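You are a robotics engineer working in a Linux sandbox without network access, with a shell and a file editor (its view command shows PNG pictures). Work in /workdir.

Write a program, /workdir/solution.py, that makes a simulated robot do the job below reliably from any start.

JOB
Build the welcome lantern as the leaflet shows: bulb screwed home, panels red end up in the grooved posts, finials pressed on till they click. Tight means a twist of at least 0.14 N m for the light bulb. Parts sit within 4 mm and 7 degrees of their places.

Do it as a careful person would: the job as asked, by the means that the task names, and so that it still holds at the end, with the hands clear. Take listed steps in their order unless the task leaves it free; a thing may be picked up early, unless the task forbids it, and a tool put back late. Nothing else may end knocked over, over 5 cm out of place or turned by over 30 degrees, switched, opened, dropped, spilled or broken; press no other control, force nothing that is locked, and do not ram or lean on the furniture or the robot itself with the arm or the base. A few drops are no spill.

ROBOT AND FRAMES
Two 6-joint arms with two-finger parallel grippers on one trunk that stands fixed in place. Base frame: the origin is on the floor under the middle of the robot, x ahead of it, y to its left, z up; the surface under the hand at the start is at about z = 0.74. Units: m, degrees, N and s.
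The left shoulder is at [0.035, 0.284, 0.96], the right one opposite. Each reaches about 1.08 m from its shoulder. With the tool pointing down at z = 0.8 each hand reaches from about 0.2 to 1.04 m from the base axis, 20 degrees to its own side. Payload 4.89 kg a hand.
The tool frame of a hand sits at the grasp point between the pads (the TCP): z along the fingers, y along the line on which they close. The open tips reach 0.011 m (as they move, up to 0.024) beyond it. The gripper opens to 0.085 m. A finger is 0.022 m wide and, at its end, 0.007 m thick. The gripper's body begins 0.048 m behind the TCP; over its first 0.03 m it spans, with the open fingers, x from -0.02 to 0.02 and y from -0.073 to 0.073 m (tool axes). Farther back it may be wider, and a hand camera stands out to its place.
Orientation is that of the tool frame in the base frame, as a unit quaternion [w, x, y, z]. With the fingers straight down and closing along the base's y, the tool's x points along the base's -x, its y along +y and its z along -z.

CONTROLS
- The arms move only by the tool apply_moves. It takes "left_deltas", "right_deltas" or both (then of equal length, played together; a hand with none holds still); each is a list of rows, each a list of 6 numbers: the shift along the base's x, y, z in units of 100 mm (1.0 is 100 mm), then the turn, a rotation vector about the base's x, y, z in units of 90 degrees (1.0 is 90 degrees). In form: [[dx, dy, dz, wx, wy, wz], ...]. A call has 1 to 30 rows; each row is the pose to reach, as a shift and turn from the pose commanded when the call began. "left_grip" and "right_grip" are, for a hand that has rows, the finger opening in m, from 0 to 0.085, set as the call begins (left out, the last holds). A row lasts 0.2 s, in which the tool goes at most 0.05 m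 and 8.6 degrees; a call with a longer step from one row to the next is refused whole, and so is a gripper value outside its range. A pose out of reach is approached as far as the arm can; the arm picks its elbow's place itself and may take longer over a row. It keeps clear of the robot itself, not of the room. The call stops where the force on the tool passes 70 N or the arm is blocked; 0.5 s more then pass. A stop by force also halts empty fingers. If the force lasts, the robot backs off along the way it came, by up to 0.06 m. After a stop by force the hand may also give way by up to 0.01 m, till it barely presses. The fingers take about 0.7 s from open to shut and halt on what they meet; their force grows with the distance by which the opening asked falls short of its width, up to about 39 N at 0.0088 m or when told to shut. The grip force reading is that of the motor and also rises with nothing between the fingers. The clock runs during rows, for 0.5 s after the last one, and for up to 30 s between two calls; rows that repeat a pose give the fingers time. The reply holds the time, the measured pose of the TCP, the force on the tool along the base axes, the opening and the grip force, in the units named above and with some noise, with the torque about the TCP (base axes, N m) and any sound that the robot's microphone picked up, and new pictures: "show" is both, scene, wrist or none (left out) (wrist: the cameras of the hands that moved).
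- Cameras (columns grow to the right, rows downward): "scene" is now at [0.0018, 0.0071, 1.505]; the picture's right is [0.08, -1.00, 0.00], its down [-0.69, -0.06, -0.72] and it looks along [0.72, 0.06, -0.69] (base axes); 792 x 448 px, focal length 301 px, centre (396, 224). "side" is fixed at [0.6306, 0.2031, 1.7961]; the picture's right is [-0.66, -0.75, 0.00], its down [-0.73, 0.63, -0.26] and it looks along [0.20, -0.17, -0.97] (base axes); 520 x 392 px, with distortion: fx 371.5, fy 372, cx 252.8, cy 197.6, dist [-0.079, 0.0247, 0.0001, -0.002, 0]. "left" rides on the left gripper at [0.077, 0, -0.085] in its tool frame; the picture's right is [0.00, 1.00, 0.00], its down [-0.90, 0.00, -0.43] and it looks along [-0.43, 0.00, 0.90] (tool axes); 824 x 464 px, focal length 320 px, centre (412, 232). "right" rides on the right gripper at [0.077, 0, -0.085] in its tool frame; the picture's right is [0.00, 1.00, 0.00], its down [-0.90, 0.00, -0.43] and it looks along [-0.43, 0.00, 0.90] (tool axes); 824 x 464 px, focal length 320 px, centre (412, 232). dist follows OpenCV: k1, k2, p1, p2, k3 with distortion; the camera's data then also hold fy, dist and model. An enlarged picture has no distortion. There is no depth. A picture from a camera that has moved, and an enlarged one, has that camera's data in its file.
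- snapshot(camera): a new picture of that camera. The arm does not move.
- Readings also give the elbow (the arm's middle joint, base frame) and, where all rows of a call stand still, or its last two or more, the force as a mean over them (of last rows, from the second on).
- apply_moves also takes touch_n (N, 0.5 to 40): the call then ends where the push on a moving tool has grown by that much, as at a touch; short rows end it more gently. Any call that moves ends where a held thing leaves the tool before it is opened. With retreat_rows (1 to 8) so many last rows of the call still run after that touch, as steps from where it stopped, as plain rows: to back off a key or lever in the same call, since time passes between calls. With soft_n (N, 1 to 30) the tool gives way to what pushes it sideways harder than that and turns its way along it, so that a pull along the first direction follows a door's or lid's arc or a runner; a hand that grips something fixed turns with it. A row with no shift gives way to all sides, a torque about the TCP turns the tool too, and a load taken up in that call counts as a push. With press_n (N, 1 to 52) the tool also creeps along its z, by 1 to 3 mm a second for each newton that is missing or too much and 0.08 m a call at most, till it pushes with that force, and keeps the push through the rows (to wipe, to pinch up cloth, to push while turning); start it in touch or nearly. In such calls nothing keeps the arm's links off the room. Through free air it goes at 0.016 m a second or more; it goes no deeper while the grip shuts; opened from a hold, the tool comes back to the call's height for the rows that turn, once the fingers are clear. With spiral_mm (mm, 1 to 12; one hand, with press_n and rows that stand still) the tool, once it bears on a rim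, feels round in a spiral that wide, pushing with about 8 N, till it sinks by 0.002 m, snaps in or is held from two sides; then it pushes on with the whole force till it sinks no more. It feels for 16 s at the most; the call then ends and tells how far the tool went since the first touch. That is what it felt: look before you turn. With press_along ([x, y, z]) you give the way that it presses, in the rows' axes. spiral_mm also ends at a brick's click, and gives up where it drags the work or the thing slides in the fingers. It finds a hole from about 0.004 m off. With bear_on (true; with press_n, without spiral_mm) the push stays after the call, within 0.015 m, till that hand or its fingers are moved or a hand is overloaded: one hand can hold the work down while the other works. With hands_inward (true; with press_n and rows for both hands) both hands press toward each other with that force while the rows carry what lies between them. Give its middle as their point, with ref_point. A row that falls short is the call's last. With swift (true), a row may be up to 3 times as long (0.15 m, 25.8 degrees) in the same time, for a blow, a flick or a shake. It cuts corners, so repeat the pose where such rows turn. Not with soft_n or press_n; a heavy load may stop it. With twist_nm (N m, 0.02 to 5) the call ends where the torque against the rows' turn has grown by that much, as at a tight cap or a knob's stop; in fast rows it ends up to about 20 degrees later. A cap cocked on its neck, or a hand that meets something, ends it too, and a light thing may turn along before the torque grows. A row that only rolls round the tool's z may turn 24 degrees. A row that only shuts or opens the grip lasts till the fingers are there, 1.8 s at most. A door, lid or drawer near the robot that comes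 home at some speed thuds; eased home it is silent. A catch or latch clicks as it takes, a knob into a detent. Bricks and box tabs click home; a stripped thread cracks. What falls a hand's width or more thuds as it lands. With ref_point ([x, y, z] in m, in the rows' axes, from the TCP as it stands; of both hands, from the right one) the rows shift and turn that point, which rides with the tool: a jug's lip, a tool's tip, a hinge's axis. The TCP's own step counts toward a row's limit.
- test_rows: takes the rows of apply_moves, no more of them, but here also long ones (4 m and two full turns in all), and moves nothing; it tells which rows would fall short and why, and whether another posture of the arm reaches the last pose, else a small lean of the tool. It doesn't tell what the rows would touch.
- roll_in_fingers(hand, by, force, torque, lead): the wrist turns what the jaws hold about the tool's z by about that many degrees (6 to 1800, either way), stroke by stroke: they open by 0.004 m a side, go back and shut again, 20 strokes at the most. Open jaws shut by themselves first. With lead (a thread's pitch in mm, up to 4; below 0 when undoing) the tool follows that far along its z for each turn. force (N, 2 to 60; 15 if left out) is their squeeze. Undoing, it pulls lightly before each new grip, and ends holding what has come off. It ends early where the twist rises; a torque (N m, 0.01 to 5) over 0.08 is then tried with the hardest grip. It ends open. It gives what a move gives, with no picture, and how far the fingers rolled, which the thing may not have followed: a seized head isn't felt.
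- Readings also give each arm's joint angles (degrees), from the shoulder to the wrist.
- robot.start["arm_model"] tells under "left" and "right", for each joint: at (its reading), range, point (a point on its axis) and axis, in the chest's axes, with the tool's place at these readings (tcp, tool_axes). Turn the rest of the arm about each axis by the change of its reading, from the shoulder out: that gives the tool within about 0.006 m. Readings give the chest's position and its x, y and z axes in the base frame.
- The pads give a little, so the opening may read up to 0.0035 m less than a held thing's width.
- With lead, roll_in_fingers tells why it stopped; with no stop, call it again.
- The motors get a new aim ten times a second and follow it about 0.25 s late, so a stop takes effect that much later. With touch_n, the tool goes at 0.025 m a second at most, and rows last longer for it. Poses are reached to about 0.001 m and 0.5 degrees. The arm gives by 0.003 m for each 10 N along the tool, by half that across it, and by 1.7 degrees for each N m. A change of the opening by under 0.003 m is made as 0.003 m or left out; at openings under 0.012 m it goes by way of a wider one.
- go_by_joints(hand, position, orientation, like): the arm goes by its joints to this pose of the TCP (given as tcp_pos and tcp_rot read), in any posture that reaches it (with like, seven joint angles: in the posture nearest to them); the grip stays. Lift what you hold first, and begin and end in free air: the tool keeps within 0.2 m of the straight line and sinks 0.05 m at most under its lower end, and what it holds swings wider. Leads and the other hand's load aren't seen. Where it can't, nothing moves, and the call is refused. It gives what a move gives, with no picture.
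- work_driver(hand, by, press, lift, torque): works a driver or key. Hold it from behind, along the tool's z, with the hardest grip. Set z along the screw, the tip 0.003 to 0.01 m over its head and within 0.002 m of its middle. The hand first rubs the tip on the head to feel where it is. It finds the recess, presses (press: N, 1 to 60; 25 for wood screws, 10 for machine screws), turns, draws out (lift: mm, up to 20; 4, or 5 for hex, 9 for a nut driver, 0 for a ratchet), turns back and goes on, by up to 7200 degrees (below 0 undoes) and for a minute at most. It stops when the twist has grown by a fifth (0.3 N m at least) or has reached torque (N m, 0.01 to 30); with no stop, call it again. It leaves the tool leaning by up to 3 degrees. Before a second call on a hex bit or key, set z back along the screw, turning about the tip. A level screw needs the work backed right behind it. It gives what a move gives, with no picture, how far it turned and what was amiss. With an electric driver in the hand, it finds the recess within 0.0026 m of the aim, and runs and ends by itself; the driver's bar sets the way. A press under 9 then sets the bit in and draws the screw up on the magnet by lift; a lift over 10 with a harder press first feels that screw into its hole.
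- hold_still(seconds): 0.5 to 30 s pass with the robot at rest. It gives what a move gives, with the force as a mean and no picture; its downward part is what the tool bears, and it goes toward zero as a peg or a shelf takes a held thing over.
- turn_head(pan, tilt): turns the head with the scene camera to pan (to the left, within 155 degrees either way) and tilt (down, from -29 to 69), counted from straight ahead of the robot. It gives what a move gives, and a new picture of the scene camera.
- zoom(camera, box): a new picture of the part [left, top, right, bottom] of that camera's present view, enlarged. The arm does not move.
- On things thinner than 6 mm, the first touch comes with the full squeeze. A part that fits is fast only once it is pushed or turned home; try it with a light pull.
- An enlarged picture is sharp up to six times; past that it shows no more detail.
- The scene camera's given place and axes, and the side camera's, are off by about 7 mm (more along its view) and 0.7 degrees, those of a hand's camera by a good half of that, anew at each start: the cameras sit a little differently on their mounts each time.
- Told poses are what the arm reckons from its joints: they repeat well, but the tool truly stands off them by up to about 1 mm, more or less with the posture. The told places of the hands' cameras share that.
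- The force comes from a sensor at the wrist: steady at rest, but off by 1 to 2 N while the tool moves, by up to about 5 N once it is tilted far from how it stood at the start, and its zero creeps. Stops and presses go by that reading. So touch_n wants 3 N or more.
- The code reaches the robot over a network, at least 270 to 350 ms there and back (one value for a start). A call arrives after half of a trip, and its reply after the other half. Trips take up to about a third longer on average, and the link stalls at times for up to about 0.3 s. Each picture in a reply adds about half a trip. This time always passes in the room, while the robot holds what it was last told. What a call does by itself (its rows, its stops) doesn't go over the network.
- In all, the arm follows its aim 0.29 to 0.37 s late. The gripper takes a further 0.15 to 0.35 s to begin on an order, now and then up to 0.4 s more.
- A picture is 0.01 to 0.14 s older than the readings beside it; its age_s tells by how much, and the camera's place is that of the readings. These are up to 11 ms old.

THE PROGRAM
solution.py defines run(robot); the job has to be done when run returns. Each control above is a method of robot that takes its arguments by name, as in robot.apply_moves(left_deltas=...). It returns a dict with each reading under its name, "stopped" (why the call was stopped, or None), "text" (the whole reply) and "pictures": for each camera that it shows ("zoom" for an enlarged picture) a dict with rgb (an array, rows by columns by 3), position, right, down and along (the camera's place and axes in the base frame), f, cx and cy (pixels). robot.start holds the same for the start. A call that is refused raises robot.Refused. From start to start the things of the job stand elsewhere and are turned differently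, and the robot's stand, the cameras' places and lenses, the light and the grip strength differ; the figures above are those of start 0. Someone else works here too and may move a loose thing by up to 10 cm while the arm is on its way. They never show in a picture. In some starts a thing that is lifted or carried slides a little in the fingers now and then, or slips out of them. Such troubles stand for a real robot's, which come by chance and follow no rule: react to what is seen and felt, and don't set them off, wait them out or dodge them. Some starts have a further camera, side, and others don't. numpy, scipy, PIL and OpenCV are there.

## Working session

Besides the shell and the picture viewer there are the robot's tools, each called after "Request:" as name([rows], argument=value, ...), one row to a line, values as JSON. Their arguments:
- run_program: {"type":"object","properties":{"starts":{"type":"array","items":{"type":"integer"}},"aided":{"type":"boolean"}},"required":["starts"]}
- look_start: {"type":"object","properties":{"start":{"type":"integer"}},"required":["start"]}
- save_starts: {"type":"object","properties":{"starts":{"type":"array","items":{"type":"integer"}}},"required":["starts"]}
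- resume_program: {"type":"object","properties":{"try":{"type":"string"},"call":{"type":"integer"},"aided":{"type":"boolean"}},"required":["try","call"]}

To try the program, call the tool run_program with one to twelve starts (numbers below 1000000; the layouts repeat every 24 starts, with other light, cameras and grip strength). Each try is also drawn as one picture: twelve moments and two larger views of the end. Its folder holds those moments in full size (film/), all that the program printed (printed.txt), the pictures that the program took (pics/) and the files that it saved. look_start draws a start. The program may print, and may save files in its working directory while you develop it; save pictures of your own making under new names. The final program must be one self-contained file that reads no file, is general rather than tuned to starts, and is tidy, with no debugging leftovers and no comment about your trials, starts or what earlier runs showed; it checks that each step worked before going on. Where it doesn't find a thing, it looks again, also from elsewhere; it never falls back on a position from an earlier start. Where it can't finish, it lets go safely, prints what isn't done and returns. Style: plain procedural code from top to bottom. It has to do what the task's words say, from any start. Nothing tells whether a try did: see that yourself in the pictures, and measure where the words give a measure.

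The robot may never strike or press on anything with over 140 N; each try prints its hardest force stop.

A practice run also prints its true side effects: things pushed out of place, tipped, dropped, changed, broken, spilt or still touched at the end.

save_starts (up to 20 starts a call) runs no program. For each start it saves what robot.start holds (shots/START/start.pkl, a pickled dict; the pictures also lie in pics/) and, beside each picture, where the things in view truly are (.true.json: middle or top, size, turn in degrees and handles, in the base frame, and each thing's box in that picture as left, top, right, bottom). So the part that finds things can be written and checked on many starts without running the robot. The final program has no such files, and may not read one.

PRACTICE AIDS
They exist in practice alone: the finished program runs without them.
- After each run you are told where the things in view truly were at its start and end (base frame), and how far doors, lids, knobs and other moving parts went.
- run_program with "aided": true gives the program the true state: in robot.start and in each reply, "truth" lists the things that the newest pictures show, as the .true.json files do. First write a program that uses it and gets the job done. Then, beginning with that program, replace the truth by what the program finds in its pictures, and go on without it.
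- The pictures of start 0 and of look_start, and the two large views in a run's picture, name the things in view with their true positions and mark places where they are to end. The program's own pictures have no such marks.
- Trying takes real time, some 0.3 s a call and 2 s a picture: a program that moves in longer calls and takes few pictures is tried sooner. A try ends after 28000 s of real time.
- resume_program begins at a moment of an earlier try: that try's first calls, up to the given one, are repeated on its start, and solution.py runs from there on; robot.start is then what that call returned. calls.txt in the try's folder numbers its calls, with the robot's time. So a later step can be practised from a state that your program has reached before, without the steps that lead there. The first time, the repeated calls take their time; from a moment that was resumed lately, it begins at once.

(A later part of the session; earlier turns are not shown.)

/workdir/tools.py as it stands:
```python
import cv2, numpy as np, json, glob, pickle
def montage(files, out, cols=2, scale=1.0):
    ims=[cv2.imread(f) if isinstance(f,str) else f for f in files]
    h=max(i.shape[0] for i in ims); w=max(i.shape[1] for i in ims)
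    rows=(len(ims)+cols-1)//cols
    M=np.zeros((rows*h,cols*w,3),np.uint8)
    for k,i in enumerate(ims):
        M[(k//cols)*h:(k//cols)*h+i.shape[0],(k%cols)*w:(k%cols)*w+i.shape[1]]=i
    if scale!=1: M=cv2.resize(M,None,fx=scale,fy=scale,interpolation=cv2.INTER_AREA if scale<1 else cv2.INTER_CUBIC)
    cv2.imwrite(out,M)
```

Request:
run_program(starts=[48,49,50,51,52,53,54,55,56,57,58,59], aided=true)

```text
start 48: the program ran to its end; ended at 1844 s after 750 calls; force stops 0; side effects: none; picture: runs/019_start48/film.png
truly, at the start (base frame, m): lantern base middle [0.751, -0.001, 0.768], turned -118.0 degrees; brass ring middle [0.634, -0.237, 0.747], turned -141.0 degrees; grooved post middle [0.871, 0.448, 0.828], turned -89.0 degrees; silk panel middle [0.863, -0.199, 0.809], turned -2.0 degrees; grooved post middle [0.872, 0.398, 0.828], turned 1.0 degrees; silk panel middle [0.861, -0.249, 0.809], turned -2.0 degrees; grooved post middle [0.873, 0.348, 0.828], turned -89.0 degrees; silk panel middle [0.859, -0.298, 0.809], turned -2.0 degrees; grooved post middle [0.874, 0.298, 0.828], turned 91.0 degrees; silk panel middle [0.857, -0.343, 0.809], turned -2.0 degrees; top frame middle [0.695, 0.281, 0.758], turned -96.0 degrees; light bulb middle [0.933, 0.158, 0.756], turned 88.0 degrees; brass finial middle [0.726, 0.149, 0.749], turned -85.0 degrees; brass finial middle [1.037, 0.008, 0.749], turned 134.0 degrees; brass finial middle [0.651, -0.135, 0.749], turned -126.0 degrees; brass finial middle [0.64, -0.329, 0.749], turned -75.0 degrees
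truly, at the end (base frame, m): lantern base middle [0.71, 0.0, 0.768], turned -137.0 degrees; brass ring middle [0.71, 0.0, 0.777], turned -168.0 degrees; grooved post middle [0.787, -0.003, 0.836], turned 133.0 degrees; silk panel middle [0.673, 0.04, 0.834], turned 43.0 degrees; grooved post middle [0.712, 0.078, 0.836], turned -138.0 degrees; silk panel middle [0.746, -0.041, 0.834], turned 43.0 degrees; grooved post middle [0.707, -0.078, 0.836], turned 43.0 degrees; silk panel middle [0.669, -0.038, 0.834], turned -47.0 degrees; grooved post middle [0.631, 0.003, 0.836], turned -47.0 degrees; silk panel middle [0.75, 0.038, 0.834], turned -47.0 degrees; top frame middle [0.71, 0.0, 0.904], turned -137.0 degrees; light bulb middle [0.71, 0.0, 0.815], turned 133.0 degrees; brass finial middle [0.712, 0.078, 0.921], turned 162.0 degrees; brass finial middle [0.631, 0.003, 0.921], turned 2.0 degrees; brass finial middle [0.707, -0.078, 0.921], turned -34.0 degrees; brass finial middle [0.787, -0.003, 0.921], turned -153.0 degrees
ring: the ring slipped out of the fingers
panel 2: the panel is not where it was seen
finial 3: the finial slipped out of the fingers
finial 3: the finial slipped out of the fingers
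The lantern is built.

start 49: the program ran to its end; ended at 834 s after 296 calls; force stops 0; side effects: none; picture: runs/019_start49/film.png
truly, at the start (base frame, m): lantern base middle [0.868, 0.059, 0.768], turned -9.0 degrees; brass ring middle [0.676, 0.111, 0.747], turned 85.0 degrees; grooved post middle [0.952, 0.393, 0.828], turned -114.0 degrees; silk panel middle [0.894, -0.173, 0.809], turned 9.0 degrees; grooved post middle [0.932, 0.347, 0.828], turned -24.0 degrees; silk panel middle [0.902, -0.222, 0.809], turned 9.0 degrees; grooved post middle [0.911, 0.301, 0.828], turned -114.0 degrees; silk panel middle [0.909, -0.272, 0.809], turned 9.0 degrees; grooved post middle [0.891, 0.256, 0.828], turned 66.0 degrees; silk panel middle [0.916, -0.316, 0.809], turned 9.0 degrees; top frame middle [0.713, 0.256, 0.758], turned -84.0 degrees; light bulb middle [0.718, -0.02, 0.756], turned -147.0 degrees; brass finial middle [0.758, -0.218, 0.749], turned -74.0 degrees; brass finial middle [0.612, -0.099, 0.749], turned 18.0 degrees; brass finial middle [0.616, -0.236, 0.752], turned -110.0 degrees; brass finial middle [0.778, -0.279, 0.749], turned 76.0 degrees
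truly, at the end (base frame, m): lantern base middle [0.709, 0.0, 0.768], turned -11.0 degrees; brass ring middle [0.709, 0.0, 0.777], turned 93.0 degrees; grooved post middle [0.952, 0.393, 0.828], turned -114.0 degrees; silk panel middle [0.894, -0.173, 0.809], turned 9.0 degrees; grooved post middle [0.932, 0.347, 0.828], turned -24.0 degrees; silk panel middle [0.902, -0.222, 0.809], turned 9.0 degrees; grooved post middle [0.911, 0.301, 0.828], turned -114.0 degrees; silk panel middle [0.909, -0.272, 0.809], turned 9.0 degrees; grooved post middle [0.702, 0.121, 0.75], turned 107.0 degrees; silk panel middle [0.916, -0.316, 0.809], turned 9.0 degrees; top frame middle [0.713, 0.258, 0.758], turned -84.0 degrees; light bulb middle [0.709, 0.0, 0.815], turned 153.0 degrees; brass finial middle [0.758, -0.218, 0.749], turned -74.0 degrees; brass finial middle [0.612, -0.099, 0.749], turned 18.0 degrees; brass finial middle [0.616, -0.236, 0.752], turned -110.0 degrees; brass finial middle [0.778, -0.279, 0.749], turned 76.0 degrees
ring: the ring is not where it was seen
post 1: the post slipped out of the fingers
post 1: the post is out of reach
post 1: the post is out of reach
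post 1: the post is out of reach
post 1: the post is out of reach
post 1: the post is out of reach
post 1: the post is out of reach
Not done: frame, panel 1, panel 2, panel 3, panel 4, post 1, post 2, post 3, post 4, finial 1, finial 2, finial 3, finial 4

start 50: the program ran to its end; ended at 1908 s after 735 calls; force stops 0; side effects: none; picture: runs/019_start50/film.png
truly, at the start (base frame, m): lantern base middle [0.849, 0.062, 0.768], turned -171.0 degrees; brass ring middle [0.825, 0.29, 0.747], turned 91.0 degrees; grooved post middle [0.926, 0.453, 0.828], turned -93.0 degrees; silk panel middle [0.853, -0.148, 0.809], turned 1.0 degrees; grooved post middle [0.923, 0.403, 0.828], turned -3.0 degrees; silk panel middle [0.855, -0.198, 0.809], turned 1.0 degrees; grooved post middle [0.921, 0.353, 0.828], turned -93.0 degrees; silk panel middle [0.856, -0.248, 0.809], turned 1.0 degrees; grooved post middle [0.918, 0.303, 0.828], turned 87.0 degrees; silk panel middle [0.857, -0.292, 0.809], turned 1.0 degrees; top frame middle [0.703, 0.362, 0.758], turned -87.0 degrees; light bulb middle [0.755, 0.238, 0.756], turned 44.0 degrees; brass finial middle [0.789, -0.076, 0.749], turned 0.0 degrees; brass finial middle [0.97, -0.058, 0.749], turned 4.0 degrees; brass finial middle [0.667, -0.207, 0.752], turned -73.0 degrees; brass finial middle [0.752, -0.221, 0.749], turned 58.0 degrees
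truly, at the end (base frame, m): lantern base middle [0.709, 0.0, 0.768], turned -174.0 degrees; brass ring middle [0.71, 0.0, 0.777], turned 49.0 degrees; grooved post middle [0.759, 0.06, 0.836], turned -174.0 degrees; silk panel middle [0.715, -0.056, 0.834], turned 5.0 degrees; grooved post middle [0.65, 0.049, 0.836], turned -84.0 degrees; silk panel middle [0.705, 0.054, 0.834], turned 6.0 degrees; grooved post middle [0.77, -0.05, 0.836], turned 96.0 degrees; silk panel middle [0.655, -0.005, 0.834], turned 95.0 degrees; grooved post middle [0.66, -0.06, 0.836], turned 5.0 degrees; silk panel middle [0.765, 0.006, 0.834], turned 96.0 degrees; top frame middle [0.709, 0.0, 0.904], turned -85.0 degrees; light bulb middle [0.709, 0.0, 0.815], turned 152.0 degrees; brass finial middle [0.65, 0.049, 0.921], turned 5.0 degrees; brass finial middle [0.759, 0.06, 0.921], turned -131.0 degrees; brass finial middle [0.77, -0.05, 0.921], turned -92.0 degrees; brass finial middle [0.66, -0.06, 0.921], turned -130.0 degrees
survey: the base is not where it was seen
survey: the base is not where it was seen
finial 1: the finial is not where it was seen
finial 1: the finial is not where it was seen
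The lantern is built.

start 51: the program ran to its end; ended at 1665 s after 673 calls; force stops 0; side effects: none; picture: runs/019_start51/film.png
truly, at the start (base frame, m): lantern base middle [0.839, 0.02, 0.768], turned 170.0 degrees; brass ring middle [0.706, -0.078, 0.747], turned -104.0 degrees; grooved post middle [0.878, 0.361, 0.828], turned -87.0 degrees; silk panel middle [0.931, -0.25, 0.809], turned 8.0 degrees; grooved post middle [0.881, 0.311, 0.828], turned 3.0 degrees; silk panel middle [0.937, -0.299, 0.809], turned 8.0 degrees; grooved post middle [0.884, 0.261, 0.828], turned -87.0 degrees; silk panel middle [0.944, -0.349, 0.809], turned 8.0 degrees; grooved post middle [0.886, 0.211, 0.828], turned 93.0 degrees; silk panel middle [0.95, -0.393, 0.809], turned 8.0 degrees; top frame middle [0.723, 0.235, 0.758], turned -104.0 degrees; light bulb middle [0.966, 0.157, 0.756], turned -159.0 degrees; brass finial middle [0.868, -0.123, 0.749], turned 61.0 degrees; brass finial middle [0.998, -0.129, 0.749], turned 3.0 degrees; brass finial middle [0.696, -0.212, 0.752], turned -90.0 degrees; brass finial middle [0.67, -0.395, 0.749], turned -37.0 degrees
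truly, at the end (base frame, m): lantern base middle [0.71, 0.0, 0.768], turned 172.0 degrees; brass ring middle [0.71, -0.001, 0.777], turned -97.0 degrees; grooved post middle [0.771, 0.046, 0.836], turned 172.0 degrees; silk panel middle [0.702, -0.054, 0.834], turned -7.0 degrees; grooved post middle [0.663, 0.061, 0.836], turned -98.0 degrees; silk panel middle [0.763, -0.008, 0.834], turned 82.0 degrees; grooved post middle [0.648, -0.047, 0.836], turned -7.0 degrees; silk panel middle [0.717, 0.054, 0.834], turned -8.0 degrees; grooved post middle [0.756, -0.062, 0.836], turned 82.0 degrees; silk panel middle [0.656, 0.007, 0.834], turned 82.0 degrees; top frame middle [0.71, 0.0, 0.904], turned -98.0 degrees; light bulb middle [0.71, 0.0, 0.815], turned 72.0 degrees; brass finial middle [0.648, -0.047, 0.921], turned -143.0 degrees; brass finial middle [0.663, 0.061, 0.921], turned -54.0 degrees; brass finial middle [0.756, -0.062, 0.921], turned -114.0 degrees; brass finial middle [0.771, 0.046, 0.921], turned -161.0 degrees
finial 3: the arms are in each other's way
finial 3: the arms are in each other's way
The lantern is built.

start 52: the program ran to its end; ended at 1830 s after 762 calls; force stops 0; side effects: none; picture: runs/019_start52/film.png
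truly, at the start (base frame, m): lantern base middle [0.814, -0.089, 0.768], turned -73.0 degrees; brass ring middle [0.677, -0.294, 0.747], turned 33.0 degrees; grooved post middle [0.862, 0.286, 0.828], turned -90.0 degrees; silk panel middle [0.943, -0.307, 0.809], turned -22.0 degrees; grooved post middle [0.862, 0.236, 0.828], turned 0.0 degrees; silk panel middle [0.924, -0.354, 0.809], turned -22.0 degrees; grooved post middle [0.862, 0.186, 0.828], turned -90.0 degrees; silk panel middle [0.905, -0.4, 0.809], turned -22.0 degrees; grooved post middle [0.862, 0.136, 0.828], turned 90.0 degrees; silk panel middle [0.888, -0.441, 0.809], turned -22.0 degrees; top frame middle [0.672, 0.142, 0.758], turned -95.0 degrees; light bulb middle [0.981, 0.132, 0.756], turned -16.0 degrees; brass finial middle [0.745, -0.231, 0.749], turned -61.0 degrees; brass finial middle [0.666, -0.068, 0.749], turned -42.0 degrees; brass finial middle [0.69, -0.236, 0.752], turned -91.0 degrees; brass finial middle [0.632, -0.448, 0.749], turned 174.0 degrees
truly, at the end (base frame, m): lantern base middle [0.71, -0.06, 0.768], turned -84.0 degrees; brass ring middle [0.711, -0.06, 0.777], turned 40.0 degrees; grooved post middle [0.77, -0.109, 0.836], turned 96.0 degrees; silk panel middle [0.764, -0.054, 0.834], turned 96.0 degrees; grooved post middle [0.65, -0.011, 0.836], turned -84.0 degrees; silk panel middle [0.716, -0.115, 0.834], turned 6.0 degrees; grooved post middle [0.662, -0.12, 0.836], turned 6.0 degrees; silk panel middle [0.705, -0.006, 0.834], turned 5.0 degrees; grooved post middle [0.759, 0.0, 0.836], turned -173.0 degrees; silk panel middle [0.656, -0.066, 0.834], turned 96.0 degrees; top frame middle [0.711, -0.06, 0.904], turned -84.0 degrees; light bulb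 middle [0.71, -0.06, 0.815], turned 155.0 degrees; brass finial middle [0.77, -0.109, 0.921], turned -67.0 degrees; brass finial middle [0.759, 0.0, 0.921], turned 178.0 degrees; brass finial middle [0.65, -0.011, 0.921], turned -114.0 degrees; brass finial middle [0.662, -0.12, 0.921], turned 28.0 degrees
panel 3: the panel is not where it was seen
panel 3: the panel is not where it was seen
finial 2: the finial is not where it was seen
The lantern is built.

start 53: the program ran to its end; ended at 1551 s after 619 calls; force stops 0; side effects: none; picture: runs/019_start53/film.png
truly, at the start (base frame, m): lantern base middle [0.718, 0.118, 0.768], turned -84.0 degrees; brass ring middle [0.607, 0.375, 0.747], turned 5.0 degrees; grooved post middle [0.904, 0.436, 0.828], turned -84.0 degrees; silk panel middle [0.889, -0.069, 0.809], turned -12.0 degrees; grooved post middle [0.91, 0.386, 0.828], turned 6.0 degrees; silk panel middle [0.878, -0.118, 0.809], turned -12.0 degrees; grooved post middle [0.915, 0.336, 0.828], turned -84.0 degrees; silk panel middle [0.868, -0.167, 0.809], turned -12.0 degrees; grooved post middle [0.92, 0.286, 0.828], turned 96.0 degrees; silk panel middle [0.858, -0.21, 0.809], turned -12.0 degrees; top frame middle [0.759, 0.327, 0.758], turned -76.0 degrees; light bulb middle [0.889, 0.059, 0.756], turned -43.0 degrees; brass finial middle [0.904, 0.162, 0.749], turned -101.0 degrees; brass finial middle [0.99, 0.132, 0.749], turned -75.0 degrees; brass finial middle [0.674, -0.041, 0.749], turned 157.0 degrees; brass finial middle [0.783, -0.32, 0.749], turned -10.0 degrees
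truly, at the end (base frame, m): lantern base middle [0.71, 0.0, 0.768], turned -98.0 degrees; brass ring middle [0.71, -0.001, 0.777], turned -68.0 degrees; grooved post middle [0.648, -0.047, 0.836], turned -9.0 degrees; silk panel middle [0.703, -0.056, 0.834], turned -8.0 degrees; grooved post middle [0.663, 0.062, 0.836], turned -99.0 degrees; silk panel middle [0.717, 0.053, 0.834], turned -8.0 degrees; grooved post middle [0.757, -0.063, 0.836], turned 82.0 degrees; silk panel middle [0.655, 0.007, 0.834], turned 82.0 degrees; grooved post middle [0.772, 0.046, 0.836], turned 173.0 degrees; silk panel middle [0.765, -0.008, 0.834], turned 82.0 degrees; top frame middle [0.709, -0.001, 0.904], turned -98.0 degrees; light bulb middle [0.71, 0.0, 0.815], turned 137.0 degrees; brass finial middle [0.663, 0.062, 0.921], turned 158.0 degrees; brass finial middle [0.648, -0.047, 0.921], turned -143.0 degrees; brass finial middle [0.772, 0.046, 0.921], turned -97.0 degrees; brass finial middle [0.757, -0.063, 0.921], turned -54.0 degrees
panel 2: the panel is not where it was seen
finial 2: the fingers met something on the way to the finial
The lantern is built.

start 54: the program ran to its end; ended at 800 s after 294 calls; force stops 0; side effects: none; picture: runs/019_start54/film.png
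truly, at the start (base frame, m): lantern base middle [0.893, -0.014, 0.768], turned 148.0 degrees; brass ring middle [0.734, -0.095, 0.747], turned -12.0 degrees; grooved post middle [0.908, 0.452, 0.828], turned -96.0 degrees; silk panel middle [0.944, -0.213, 0.809], turned -40.0 degrees; grooved post middle [0.903, 0.402, 0.828], turned -6.0 degrees; silk panel middle [0.912, -0.252, 0.809], turned -40.0 degrees; grooved post middle [0.898, 0.352, 0.828], turned -96.0 degrees; silk panel middle [0.88, -0.29, 0.809], turned -40.0 degrees; grooved post middle [0.892, 0.302, 0.828], turned 84.0 degrees; silk panel middle [0.851, -0.324, 0.809], turned -40.0 degrees; top frame middle [0.725, 0.209, 0.758], turned -88.0 degrees; light bulb middle [0.956, 0.275, 0.762], turned 15.0 degrees; brass finial middle [0.702, 0.053, 0.749], turned 68.0 degrees; brass finial middle [0.611, -0.006, 0.749], turned -63.0 degrees; brass finial middle [0.642, -0.249, 0.752], turned -62.0 degrees; brass finial middle [0.712, -0.397, 0.749], turned -155.0 degrees
truly, at the end (base frame, m): lantern base middle [0.711, 0.0, 0.768], turned 158.0 degrees; brass ring middle [0.711, 0.0, 0.777], turned -40.0 degrees; grooved post middle [0.908, 0.452, 0.828], turned -96.0 degrees; silk panel middle [0.944, -0.213, 0.809], turned -40.0 degrees; grooved post middle [0.903, 0.402, 0.828], turned -6.0 degrees; silk panel middle [0.912, -0.252, 0.809], turned -40.0 degrees; grooved post middle [0.898, 0.352, 0.828], turned -96.0 degrees; silk panel middle [0.88, -0.29, 0.809], turned -40.0 degrees; grooved post middle [0.893, 0.302, 0.828], turned 82.0 degrees; silk panel middle [0.851, -0.324, 0.809], turned -40.0 degrees; top frame middle [0.725, 0.209, 0.758], turned -88.0 degrees; light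 bulb middle [0.71, 0.351, 0.756], turned -26.0 degrees; brass finial middle [0.681, -0.31, 0.752], turned 93.0 degrees; brass finial middle [0.721, -0.252, 0.752], turned 106.0 degrees; brass finial middle [0.642, -0.249, 0.752], turned -62.0 degrees; brass finial middle [0.712, -0.397, 0.749], turned -155.0 degrees
base: the ring is not where it was seen
bulb: the fingers met something on the way to the bulb
bulb: the fingers met something on the way to the bulb
bulb: the bulb is not where it was seen
bulb: the bulb is not where it was seen
bulb: the bulb is not where it was seen
bulb: the bulb is not where it was seen
bulb: the bulb is not where it was seen
Not done: frame, panel 1, panel 2, panel 3, panel 4, post 1, post 2, post 3, post 4, finial 1, finial 2, finial 3, finial 4, bulb

start 55: the program ran to its end; ended at 1589 s after 671 calls; force stops 0; side effects: none; picture: runs/019_start55/film.png
truly, at the start (base frame, m): lantern base middle [0.814, -0.088, 0.768], turned 111.0 degrees; brass ring middle [0.682, -0.231, 0.747], turned 75.0 degrees; grooved post middle [0.958, 0.327, 0.828], turned -94.0 degrees; silk panel middle [0.924, -0.279, 0.809], turned -13.0 degrees; grooved post middle [0.955, 0.277, 0.828], turned -4.0 degrees; silk panel middle [0.913, -0.328, 0.809], turned -13.0 degrees; grooved post middle [0.951, 0.227, 0.828], turned -94.0 degrees; silk panel middle [0.902, -0.377, 0.809], turned -13.0 degrees; grooved post middle [0.948, 0.178, 0.828], turned 86.0 degrees; silk panel middle [0.892, -0.42, 0.809], turned -13.0 degrees; top frame middle [0.69, 0.23, 0.758], turned -63.0 degrees; light bulb middle [0.67, 0.056, 0.756], turned -57.0 degrees; brass finial middle [0.775, -0.221, 0.749], turned 123.0 degrees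; brass finial middle [0.955, -0.035, 0.749], turned 165.0 degrees; brass finial middle [0.621, -0.215, 0.752], turned -59.0 degrees; brass finial middle [0.748, -0.357, 0.749], turned 0.0 degrees
truly, at the end (base frame, m): lantern base middle [0.709, 0.001, 0.768], turned 110.0 degrees; brass ring middle [0.71, 0.001, 0.777], turned 41.0 degrees; grooved post middle [0.639, 0.034, 0.836], turned -70.0 degrees; silk panel middle [0.657, -0.017, 0.834], turned 110.0 degrees; grooved post middle [0.742, 0.071, 0.836], turned -161.0 degrees; silk panel middle [0.728, -0.05, 0.834], turned 20.0 degrees; grooved post middle [0.78, -0.032, 0.836], turned 110.0 degrees; silk panel middle [0.691, 0.054, 0.834], turned 20.0 degrees; grooved post middle [0.677, -0.069, 0.836], turned 20.0 degrees; silk panel middle [0.76, 0.02, 0.834], turned 110.0 degrees; top frame middle [0.709, 0.001, 0.904], turned -70.0 degrees; light bulb middle [0.709, 0.001, 0.815], turned -149.0 degrees; brass finial middle [0.639, 0.034, 0.921], turned -146.0 degrees; brass finial middle [0.677, -0.069, 0.921], turned -7.0 degrees; brass finial middle [0.78, -0.032, 0.921], turned -135.0 degrees; brass finial middle [0.752, -0.36, 0.749], turned -69.0 degrees
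finial 4: the fingers met something on the way to the finial
finial 4: the fingers met something on the way to the finial
finial 4: the finial is not where it was seen
finial 4: the fingers met something on the way to the finial
finial 4: the fingers met something on the way to the finial
finial 4: the fingers met something on the way to the finial
finial 4: the fingers met something on the way to the finial
Not done: finial 4

start 56: the program ran to its end; ended at 893 s after 270 calls; force stops 0; side effects: none; picture: runs/019_start56/film.png
truly, at the start (base frame, m): lantern base middle [0.874, 0.068, 0.768], turned -100.0 degrees; brass ring middle [0.845, -0.128, 0.747], turned -66.0 degrees; grooved post middle [0.908, 0.422, 0.828], turned -85.0 degrees; silk panel middle [0.888, -0.232, 0.809], turned 17.0 degrees; grooved post middle [0.912, 0.372, 0.828], turned 5.0 degrees; silk panel middle [0.902, -0.28, 0.809], turned 17.0 degrees; grooved post middle [0.916, 0.323, 0.828], turned -85.0 degrees; silk panel middle [0.917, -0.328, 0.809], turned 17.0 degrees; grooved post middle [0.921, 0.273, 0.828], turned 95.0 degrees; silk panel middle [0.929, -0.371, 0.809], turned 17.0 degrees; top frame middle [0.692, 0.278, 0.758], turned -117.0 degrees; light bulb middle [0.679, 0.105, 0.756], turned 20.0 degrees; brass finial middle [0.766, -0.159, 0.749], turned -25.0 degrees; brass finial middle [0.646, -0.041, 0.749], turned 47.0 degrees; brass finial middle [0.778, -0.253, 0.749], turned -12.0 degrees; brass finial middle [0.788, -0.406, 0.749], turned -74.0 degrees
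truly, at the end (base frame, m): lantern base middle [0.874, 0.068, 0.768], turned -100.0 degrees; brass ring middle [0.845, -0.128, 0.747], turned -66.0 degrees; grooved post middle [0.908, 0.422, 0.828], turned -85.0 degrees; silk panel middle [0.888, -0.232, 0.809], turned 17.0 degrees; grooved post middle [0.912, 0.372, 0.828], turned 5.0 degrees; silk panel middle [0.902, -0.28, 0.809], turned 17.0 degrees; grooved post middle [0.916, 0.323, 0.828], turned -85.0 degrees; silk panel middle [0.917, -0.328, 0.809], turned 17.0 degrees; grooved post middle [0.921, 0.273, 0.828], turned 95.0 degrees; silk panel middle [0.929, -0.371, 0.809], turned 17.0 degrees; top frame middle [0.692, 0.278, 0.758], turned -117.0 degrees; light bulb middle [0.679, 0.105, 0.756], turned 20.0 degrees; brass finial middle [0.766, -0.159, 0.749], turned -25.0 degrees; brass finial middle [0.646, -0.041, 0.749], turned 47.0 degrees; brass finial middle [0.778, -0.253, 0.749], turned -12.0 degrees; brass finial middle [0.788, -0.406, 0.749], turned -74.0 degrees
survey: the base is not where it was seen
survey: the base is not where it was seen
survey: the base is not where it was seen
survey: the base is not where it was seen
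survey: the base is not where it was seen
survey: the base is not where it was seen
survey: the base is not where it was seen
Not done: frame, ring, panel 1, panel 2, panel 3, panel 4, post 1, post 2, post 3, post 4, finial 1, finial 2, finial 3, finial 4, bulb

start 57: the program ran to its end; ended at 1568 s after 637 calls; force stops 0; side effects: none; picture: runs/019_start57/film.png
truly, at the start (base frame, m): lantern base middle [0.844, -0.065, 0.768], turned -102.0 degrees; brass ring middle [0.635, -0.26, 0.747], turned -80.0 degrees; grooved post middle [0.88, 0.35, 0.828], turned -92.0 degrees; silk panel middle [0.863, -0.263, 0.809], turned 0.0 degrees; grooved post middle [0.878, 0.3, 0.828], turned -2.0 degrees; silk panel middle [0.864, -0.313, 0.809], turned 0.0 degrees; grooved post middle [0.876, 0.25, 0.828], turned -92.0 degrees; silk panel middle [0.864, -0.363, 0.809], turned 0.0 degrees; grooved post middle [0.874, 0.2, 0.828], turned 88.0 degrees; silk panel middle [0.864, -0.407, 0.809], turned 0.0 degrees; top frame middle [0.702, 0.204, 0.758], turned -106.0 degrees; light bulb middle [1.003, 0.096, 0.756], turned 78.0 degrees; brass finial middle [0.928, -0.183, 0.749], turned 84.0 degrees; brass finial middle [0.7, -0.13, 0.749], turned -161.0 degrees; brass finial middle [0.705, -0.345, 0.749], turned -165.0 degrees; brass finial middle [0.748, -0.389, 0.749], turned -100.0 degrees
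truly, at the end (base frame, m): lantern base middle [0.71, -0.01, 0.768], turned -114.0 degrees; brass ring middle [0.71, -0.01, 0.777], turned -100.0 degrees; grooved post middle [0.783, 0.017, 0.836], turned 155.0 degrees; silk panel middle [0.688, -0.06, 0.834], turned -24.0 degrees; grooved post middle [0.682, 0.062, 0.836], turned -114.0 degrees; silk panel middle [0.66, 0.013, 0.834], turned 66.0 degrees; grooved post middle [0.737, -0.082, 0.836], turned 66.0 degrees; silk panel middle [0.76, -0.032, 0.834], turned 66.0 degrees; grooved post middle [0.637, -0.038, 0.836], turned -24.0 degrees; silk panel middle [0.732, 0.041, 0.834], turned -24.0 degrees; top frame middle [0.71, -0.009, 0.904], turned -114.0 degrees; light bulb middle [0.71, -0.01, 0.815], turned -173.0 degrees; brass finial middle [0.637, -0.038, 0.921], turned -156.0 degrees; brass finial middle [0.682, 0.062, 0.921], turned -36.0 degrees; brass finial middle [0.737, -0.082, 0.921], turned -166.0 degrees; brass finial middle [0.783, 0.017, 0.921], turned -159.0 degrees
panel 2: the panel is not where it was seen
finial 2: the fingers met something on the way to the finial
finial 2: the fingers met something on the way to the finial
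The lantern is built.

start 58: the program ran to its end; ended at 1448 s after 587 calls; force stops 0; side effects: none; picture: runs/019_start58/film.png
truly, at the start (base frame, m): lantern base middle [0.809, -0.04, 0.768], turned 32.0 degrees; brass ring middle [0.787, -0.195, 0.747], turned -36.0 degrees; grooved post middle [0.89, 0.315, 0.828], turned -83.0 degrees; silk panel middle [0.899, -0.292, 0.809], turned -1.0 degrees; grooved post middle [0.897, 0.266, 0.828], turned 7.0 degrees; silk panel middle [0.898, -0.342, 0.809], turned -1.0 degrees; grooved post middle [0.903, 0.216, 0.828], turned -83.0 degrees; silk panel middle [0.897, -0.392, 0.809], turned -1.0 degrees; grooved post middle [0.909, 0.167, 0.828], turned 97.0 degrees; silk panel middle [0.896, -0.436, 0.809], turned -1.0 degrees; top frame middle [0.695, 0.172, 0.758], turned -98.0 degrees; light bulb middle [0.988, 0.041, 0.756], turned 79.0 degrees; brass finial middle [0.667, -0.014, 0.749], turned 76.0 degrees; brass finial middle [0.704, -0.229, 0.749], turned 139.0 degrees; brass finial middle [0.678, -0.292, 0.749], turned 38.0 degrees; brass finial middle [0.723, -0.508, 0.749], turned -94.0 degrees
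truly, at the end (base frame, m): lantern base middle [0.71, -0.03, 0.768], turned 13.0 degrees; brass ring middle [0.711, -0.029, 0.777], turned -17.0 degrees; grooved post middle [0.669, -0.095, 0.836], turned 14.0 degrees; silk panel middle [0.656, -0.042, 0.834], turned 103.0 degrees; grooved post middle [0.645, 0.011, 0.836], turned -77.0 degrees; silk panel middle [0.722, -0.082, 0.834], turned 13.0 degrees; grooved post middle [0.776, -0.071, 0.836], turned 102.0 degrees; silk panel middle [0.698, 0.024, 0.834], turned 13.0 degrees; grooved post middle [0.751, 0.036, 0.836], turned -167.0 degrees; silk panel middle [0.764, -0.017, 0.834], turned 103.0 degrees; top frame middle [0.71, -0.029, 0.904], turned -77.0 degrees; light bulb middle [0.71, -0.03, 0.815], turned -176.0 degrees; brass finial middle [0.751, 0.036, 0.921], turned -93.0 degrees; brass finial middle [0.669, -0.095, 0.921], turned -125.0 degrees; brass finial middle [0.776, -0.071, 0.921], turned -160.0 degrees; brass finial middle [0.644, 0.011, 0.921], turned -157.0 degrees
The lantern is built.

start 59: the program ran to its end; ended at 1744 s after 696 calls; force stops 0; side effects: none; picture: runs/019_start59/film.png
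truly, at the start (base frame, m): lantern base middle [0.859, 0.147, 0.768], turned -151.0 degrees; brass ring middle [0.896, -0.006, 0.747], turned 103.0 degrees; grooved post middle [0.925, 0.523, 0.828], turned -107.0 degrees; silk panel middle [0.874, -0.099, 0.809], turned -4.0 degrees; grooved post middle [0.91, 0.475, 0.828], turned -17.0 degrees; silk panel middle [0.87, -0.148, 0.809], turned -4.0 degrees; grooved post middle [0.895, 0.427, 0.828], turned -107.0 degrees; silk panel middle [0.867, -0.198, 0.809], turned -4.0 degrees; grooved post middle [0.88, 0.38, 0.828], turned 73.0 degrees; silk panel middle [0.864, -0.243, 0.809], turned -4.0 degrees; top frame middle [0.708, 0.419, 0.758], turned -67.0 degrees; light bulb middle [0.669, 0.203, 0.756], turned -124.0 degrees; brass finial middle [0.606, 0.003, 0.749], turned 151.0 degrees; brass finial middle [0.715, 0.035, 0.749], turned -53.0 degrees; brass finial middle [0.705, -0.14, 0.749], turned 178.0 degrees; brass finial middle [1.006, -0.302, 0.749], turned -112.0 degrees
truly, at the end (base frame, m): lantern base middle [0.71, 0.001, 0.768], turned -152.0 degrees; brass ring middle [0.71, 0.001, 0.777], turned 111.0 degrees; grooved post middle [0.784, -0.023, 0.836], turned 118.0 degrees; silk panel middle [0.66, -0.025, 0.834], turned -63.0 degrees; grooved post middle [0.733, 0.075, 0.836], turned -153.0 degrees; silk panel middle [0.685, 0.05, 0.834], turned 28.0 degrees; grooved post middle [0.686, -0.073, 0.836], turned 28.0 degrees; silk panel middle [0.735, -0.048, 0.834], turned 27.0 degrees; grooved post middle [0.636, 0.024, 0.836], turned -63.0 degrees; silk panel middle [0.758, 0.026, 0.834], turned -63.0 degrees; top frame middle [0.71, 0.001, 0.904], turned -152.0 degrees; light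 bulb middle [0.71, 0.001, 0.815], turned 167.0 degrees; brass finial middle [0.729, 0.277, 0.749], turned -93.0 degrees; brass finial middle [0.686, -0.073, 0.921], turned 34.0 degrees; brass finial middle [0.784, -0.023, 0.921], turned -168.0 degrees; brass finial middle [0.636, 0.024, 0.921], turned -10.0 degrees
finial 4: the fingers met something on the way to the finial
finial 4: the fingers met something on the way to the finial
finial 4: the fingers met something on the way to the finial
finial 4: the fingers met something on the way to the finial
finial 4: the fingers met something on the way to the finial
finial 4: the fingers met something on the way to the finial
finial 4: the fingers met something on the way to the finial
Not done: finial 4
```

```bash
cd /workdir
grep -H "SLIP" runs/019*/log.txt | cut -c1-150; for s in 56 50; do echo "## $s"; grep -v 'seat\|found [flprb][ieaou][naslb]\|edge share [fp]' runs/019_start$s/log.txt | cut -c1-140 | head -32; done
```

```text
runs/019_start48/log.txt:SLIP ring at (0.634 -0.237 0.755) yaw 9 lean 0>-121 after 1.7 s
runs/019_start48/log.txt:SLIP finial 3 at (0.679 -0.204 0.824) yaw -67 lean 83>-63 after 6.8 s
runs/019_start48/log.txt:SLIP finial 3 at (0.762 -0.364 0.841) yaw 0 lean 58>-58 after 4.9 s
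runs/019_start49/log.txt:SLIP post 1 at (0.765 0.067 1.009) yaw 22 lean 0>-135 after 4.7 s
## 56
===== survey 0.0
  edge share base 0.54
  found frame (0.695 0.277 0.748) yaw 63 lean 0>0 merit 0.83 err [  3  -1 -14] yaw -117 tilt 0
  cal view left 0.81
  cal view left 0.92
  cal view left 0.94
  cal view left 0.9
  cal view left 0.91
calibrated left 5 [-0.0019, -0.001, -0.0069, -0.0066, 0.1049, 0.0375, 0.0011, -0.0014, -0.0838] {'base': np.float64(0.8712504646840386)}
  cal view right 0.37
  cal view right 0.62
  cal view right 0.59
  cal view right 0.55
  cal view right 0.44
TROUBLE survey the base is not where it was seen
===== survey 131.0
  edge share base 0.66
  found frame (0.692 0.277 0.762) yaw 63 lean 0>0 merit 0.84 err [ 0 -1  0] yaw -117 tilt 0
  cal view left 0.8
  cal view left 0.89
  cal view left 0.92
  cal view left 0.89
  cal view left 0.92
calibrated left 5 [-0.0022, -0.0012, -0.007, -0.0565, 0.1264, 0.0353, 0.0005, 0.0008, 0.1275] {'base': np.float64(0.8740615675155499)}
  cal view right 0.47
  cal view right 0.51
  cal view right 0.64
  cal view right 0.6
  cal view right 0.54
TROUBLE survey the base is not where it was seen
===== survey 255.2
  edge share base 0.5
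## 50
===== survey 0.0
  edge share base 0.67
  found frame (0.699 0.364 0.762) yaw 3 lean 0>0 merit 0.85 err [-4  2  0] yaw -87 tilt 0
  cal view left 0.95
  cal view left 0.82
  cal view left 0.91
  cal view left 0.9
  cal view left 0.92
  cal view left 0.94
calibrated left 6 [-0.0001, 0.0002, 0.0067, -0.0245, 0.1566, 0.2116, 0.0012, 0.0013, -0.1836] {'base': np.float64(0.8886211029006741)}
  cal view right 0.65
  cal view right 0.56
  cal view right 0.46
  cal view right 0.55
  cal view right 0.9
TROUBLE survey the base is not where it was seen
===== survey 138.2
  edge share base 0.74
  found frame (0.703 0.363 0.762) yaw -87 lean 0>0 merit 0.85 err [0 1 0] yaw -87 tilt 0
  cal view left 0.95
  cal view left 0.84
  cal view left 0.94
  cal view left 0.94
  cal view left 0.91
  cal view left 0.9
calibrated left 6 [0.0, -0.0, 0.0067, -0.069, 0.1303, 0.1663, 0.0004, 0.0007, -0.0311] {'base': np.float64(0.9129501023230717)}
  cal view right 0.67
  cal view right 0.93
  cal view right 0.51
  cal view right 0.91
  cal view right 0.59
TROUBLE survey the base is not where it was seen
```

```bash
cd /workdir && for s in 48 52 53 57 50 49 54; do echo "## $s"; grep -B3 "TROUBLE.* is not where" runs/019_start$s/log.txt | grep -v "cal view\|survey" | cut -c1-140 | head -24; done
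```

```text
## 48
 92 t 938 examine panel 2 right (0.861 -0.247 0.873) yaw -2 lean 0>0 share 0.77 err [0 1 0] yaw -2 tilt 3
 93 t 942 examine panel 2 right (0.861 -0.247 0.873) yaw -2 lean 0>-129 share 0.46 err [1 1 0] yaw -2 tilt 3
 94 t 945 examine panel 2 right (0.861 -0.247 0.873) yaw -2 lean 0>-130 share 0.39 err [1 1 0] yaw -2 tilt 3
TROUBLE panel 2 the panel is not where it was seen
## 52
===== panel 3 902.4
100 t 913 examine panel 3 right (0.878 -0.451 0.873) yaw -23 lean 3>67 share 0.86 err [-6 -3  0] yaw -23 tilt 2
101 t 917 examine panel 3 right (0.879 -0.451 0.874) yaw -23 lean 2>70 share 0.41 err [-5 -3  1] yaw -23 tilt 2
TROUBLE panel 3 the panel is not where it was seen
--
  found finial 4 (0.634 -0.445 0.740) yaw -92 lean 0>0 merit 0.76 err [2 3 3] yaw 174 tilt 84
===== panel 3 965.8
108 t 977 examine panel 3 right (0.883 -0.448 0.874) yaw 155 lean 0>-37 share 0.41 err [0 3 1] yaw -23 tilt 2
TROUBLE panel 3 the panel is not where it was seen
--
159 t1371 examine finial 2 right (0.619 -0.446 0.748) yaw -6 lean 84>-6 share 0.81 err [-1  1  1] yaw 174 tilt 84
160 t1376 examine finial 2 right (0.620 -0.446 0.748) yaw -9 lean 82>-5 share 0.87 err [-1  1  0] yaw 174 tilt 84
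161 t1382 examine finial 2 right (0.620 -0.446 0.748) yaw -11 lean 82>-5 share 0.03 err [-34  73   0] yaw 134 tilt 81
TROUBLE finial 2 the finial is not where it was seen
## 53
===== panel 2 826.3
 78 t 836 examine panel 2 right (0.867 -0.170 0.873) yaw 168 lean 2>78 share 0.91 err [-1 -6  0] yaw -12 tilt 2
 79 t 841 examine panel 2 right (0.867 -0.170 0.873) yaw 168 lean 2>81 share 0.36 err [-1 -5  0] yaw -12 tilt 2
TROUBLE panel 2 the panel is not where it was seen
## 57
===== panel 2 828.0
 83 t 838 examine panel 2 right (0.863 -0.266 0.873) yaw 1 lean 3>91 share 0.84 err [ 0 -6  0] yaw 0 tilt 2
 84 t 843 examine panel 2 right (0.863 -0.266 0.873) yaw 1 lean 2>101 share 0.38 err [ 1 -5  1] yaw 0 tilt 2
TROUBLE panel 2 the panel is not where it was seen
## 50
--
--
127 t1350 examine finial 1 right (0.759 -0.210 0.748) yaw -122 lean 84>-122 share 0.90 err [1 1 1] yaw 58 tilt 84
128 t1356 examine finial 1 right (0.759 -0.210 0.748) yaw -127 lean 83>-122 share 0.75 err [1 1 0] yaw 58 tilt 84
129 t1367 examine finial 1 right (0.759 -0.210 0.748) yaw -135 lean 83>-122 share 0.24 err [1 1 0] yaw 58 tilt 84
TROUBLE finial 1 the finial is not where it was seen
--
141 t1480 examine finial 1 right (0.722 -0.348 0.748) yaw 163 lean 84>-152 share 0.84 err [1 1 1] yaw 98 tilt 81
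142 t1485 examine finial 1 right (0.722 -0.348 0.747) yaw 174 lean 81>-152 share 0.77 err [0 1 0] yaw 98 tilt 81
143 t1497 examine finial 1 right (0.722 -0.348 0.747) yaw 175 lean 80>-152 share 0.28 err [0 1 0] yaw 98 tilt 81
TROUBLE finial 1 the finial is not where it was seen
## 49
 17 t 276 examine ring left (0.680 0.390 0.740) yaw 173 lean 0>0 share 0.77 err [0 0 0] yaw 84 tilt 0
 18 t 280 examine ring left (0.680 0.390 0.740) yaw 173 lean 0>-161 share 0.83 err [0 0 0] yaw 84 tilt 0
 19 t 284 examine ring left (0.680 0.390 0.740) yaw 173 lean 0>-161 share 0.00 err [-58 -60   0] yaw 84 tilt 0
TROUBLE ring the ring is not where it was seen
## 54
  7 t 134 examine ring right (0.733 -0.094 0.740) yaw 61 lean 0>0 share 0.68 err [-1  1  0] yaw -12 tilt 0
  8 t 139 examine ring right (0.733 -0.094 0.740) yaw 62 lean 1>-109 share 0.87 err [-1  1  0] yaw -12 tilt 0
  9 t 143 examine ring right (0.733 -0.094 0.740) yaw 63 lean 1>-110 share 0.02 err [-14  63   0] yaw -10 tilt 0
TROUBLE base the ring is not where it was seen
--
   closed on bulb 0.0401 39.8 [-0.2 -1.3 -0.8] off [-0.0002  0.0002  0.    ]
   set down bulb (0.680 0.350 0.760) yaw 174 lean 72>174 left -0.0021
 50 t 538 examine bulb left (0.693 0.351 0.760) yaw 179 lean 72>179 share 0.41 err [-4  0  0] yaw -26 tilt 72
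TROUBLE bulb the bulb is not where it was seen
--
===== bulb 586.4
 57 t 598 examine bulb left (0.697 0.350 0.778) yaw 50 lean 36>-148 share 0.49 err [-6  4 11] yaw -26 tilt 72
 58 t 603 examine bulb left (0.697 0.350 0.778) yaw 51 lean 36>-148 share 0.35 err [-6  4 10] yaw -26 tilt 72
TROUBLE bulb the bulb is not where it was seen
--
===== bulb 650.0
 65 t 661 examine bulb left (0.697 0.350 0.776) yaw -41 lean 32>-141 share 0.44 err [-7  4  7] yaw -26 tilt 72
 66 t 666 examine bulb left (0.697 0.350 0.775) yaw -41 lean 32>-141 share 0.40 err [-7  4  7] yaw -26 tilt 72
TROUBLE bulb the bulb is not where it was seen
--
===== bulb 713.8
 73 t 725 examine bulb left (0.697 0.350 0.775) yaw -127 lean 30>-109 share 0.46 err [-11   6   7] yaw -26 tilt 72
 74 t 730 examine bulb left (0.697 0.350 0.775) yaw -128 lean 30>-110 share 0.32 err [-11   6   7] yaw -26 tilt 72
TROUBLE bulb the bulb is not where it was seen
```

```bash
cd /workdir && ls runs/019_start56/pics | head -20; python3 -c "
from tools import *
import glob
fs=sorted(glob.glob('runs/019_start56/pics/*zoom.png'))[3:9]
print(fs);montage(fs,'pics/m.png',3,0.7)"; cat $(ls runs/019_start56/pics/*zoom.json | sed -n 7p); cat runs/019_start56/pics/000_right.json runs/019_start56/pics/000_left.json
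```

```text
000_left.json
000_left.png
000_right.json
000_right.png
000_scene.json
000_scene.png
000_side.json
000_side.png
004_left.json
004_left.png
007_left.json
007_left.png
010_left.json
010_left.png
014_right.json
014_right.png
017_right.json
017_right.png
020_right.json
020_right.png
['runs/019_start56/pics/034_zoom.png', 'runs/019_start56/pics/037_zoom.png', 'runs/019_start56/pics/042_zoom.png', 'runs/019_start56/pics/044_zoom.png', 'runs/019_start56/pics/047_zoom.png', 'runs/019_start56/pics/049_zoom.png']
{"position": [0.766, -0.0406, 0.9943], "right": [0.2957, 0.8165, 0.4959], "down": [0.7749, -0.5086, 0.3752], "along": [0.5585, 0.2733, -0.7831], "f": 554.3, "cx": 454.5, "cy": 363.1, "age_s": 0.028}{"position": [0.4627, -0.3487, 1.1142], "right": [-0.0001, 1.0, -0.0005], "down": [0.9024, 0.0002, 0.431], "along": [0.431, -0.0004, -0.9024], "f": 320.4, "cx": 412.0, "cy": 232.0, "age_s": 0.05}{"position": [0.4646, 0.1452, 1.1584], "right": [0.0008, 1.0, -0.0008], "down": [0.9017, -0.0004, 0.4322], "along": [0.4322, -0.001, -0.9017], "f": 320.4, "cx": 412.0, "cy": 232.0, "age_s": 0.031}
```

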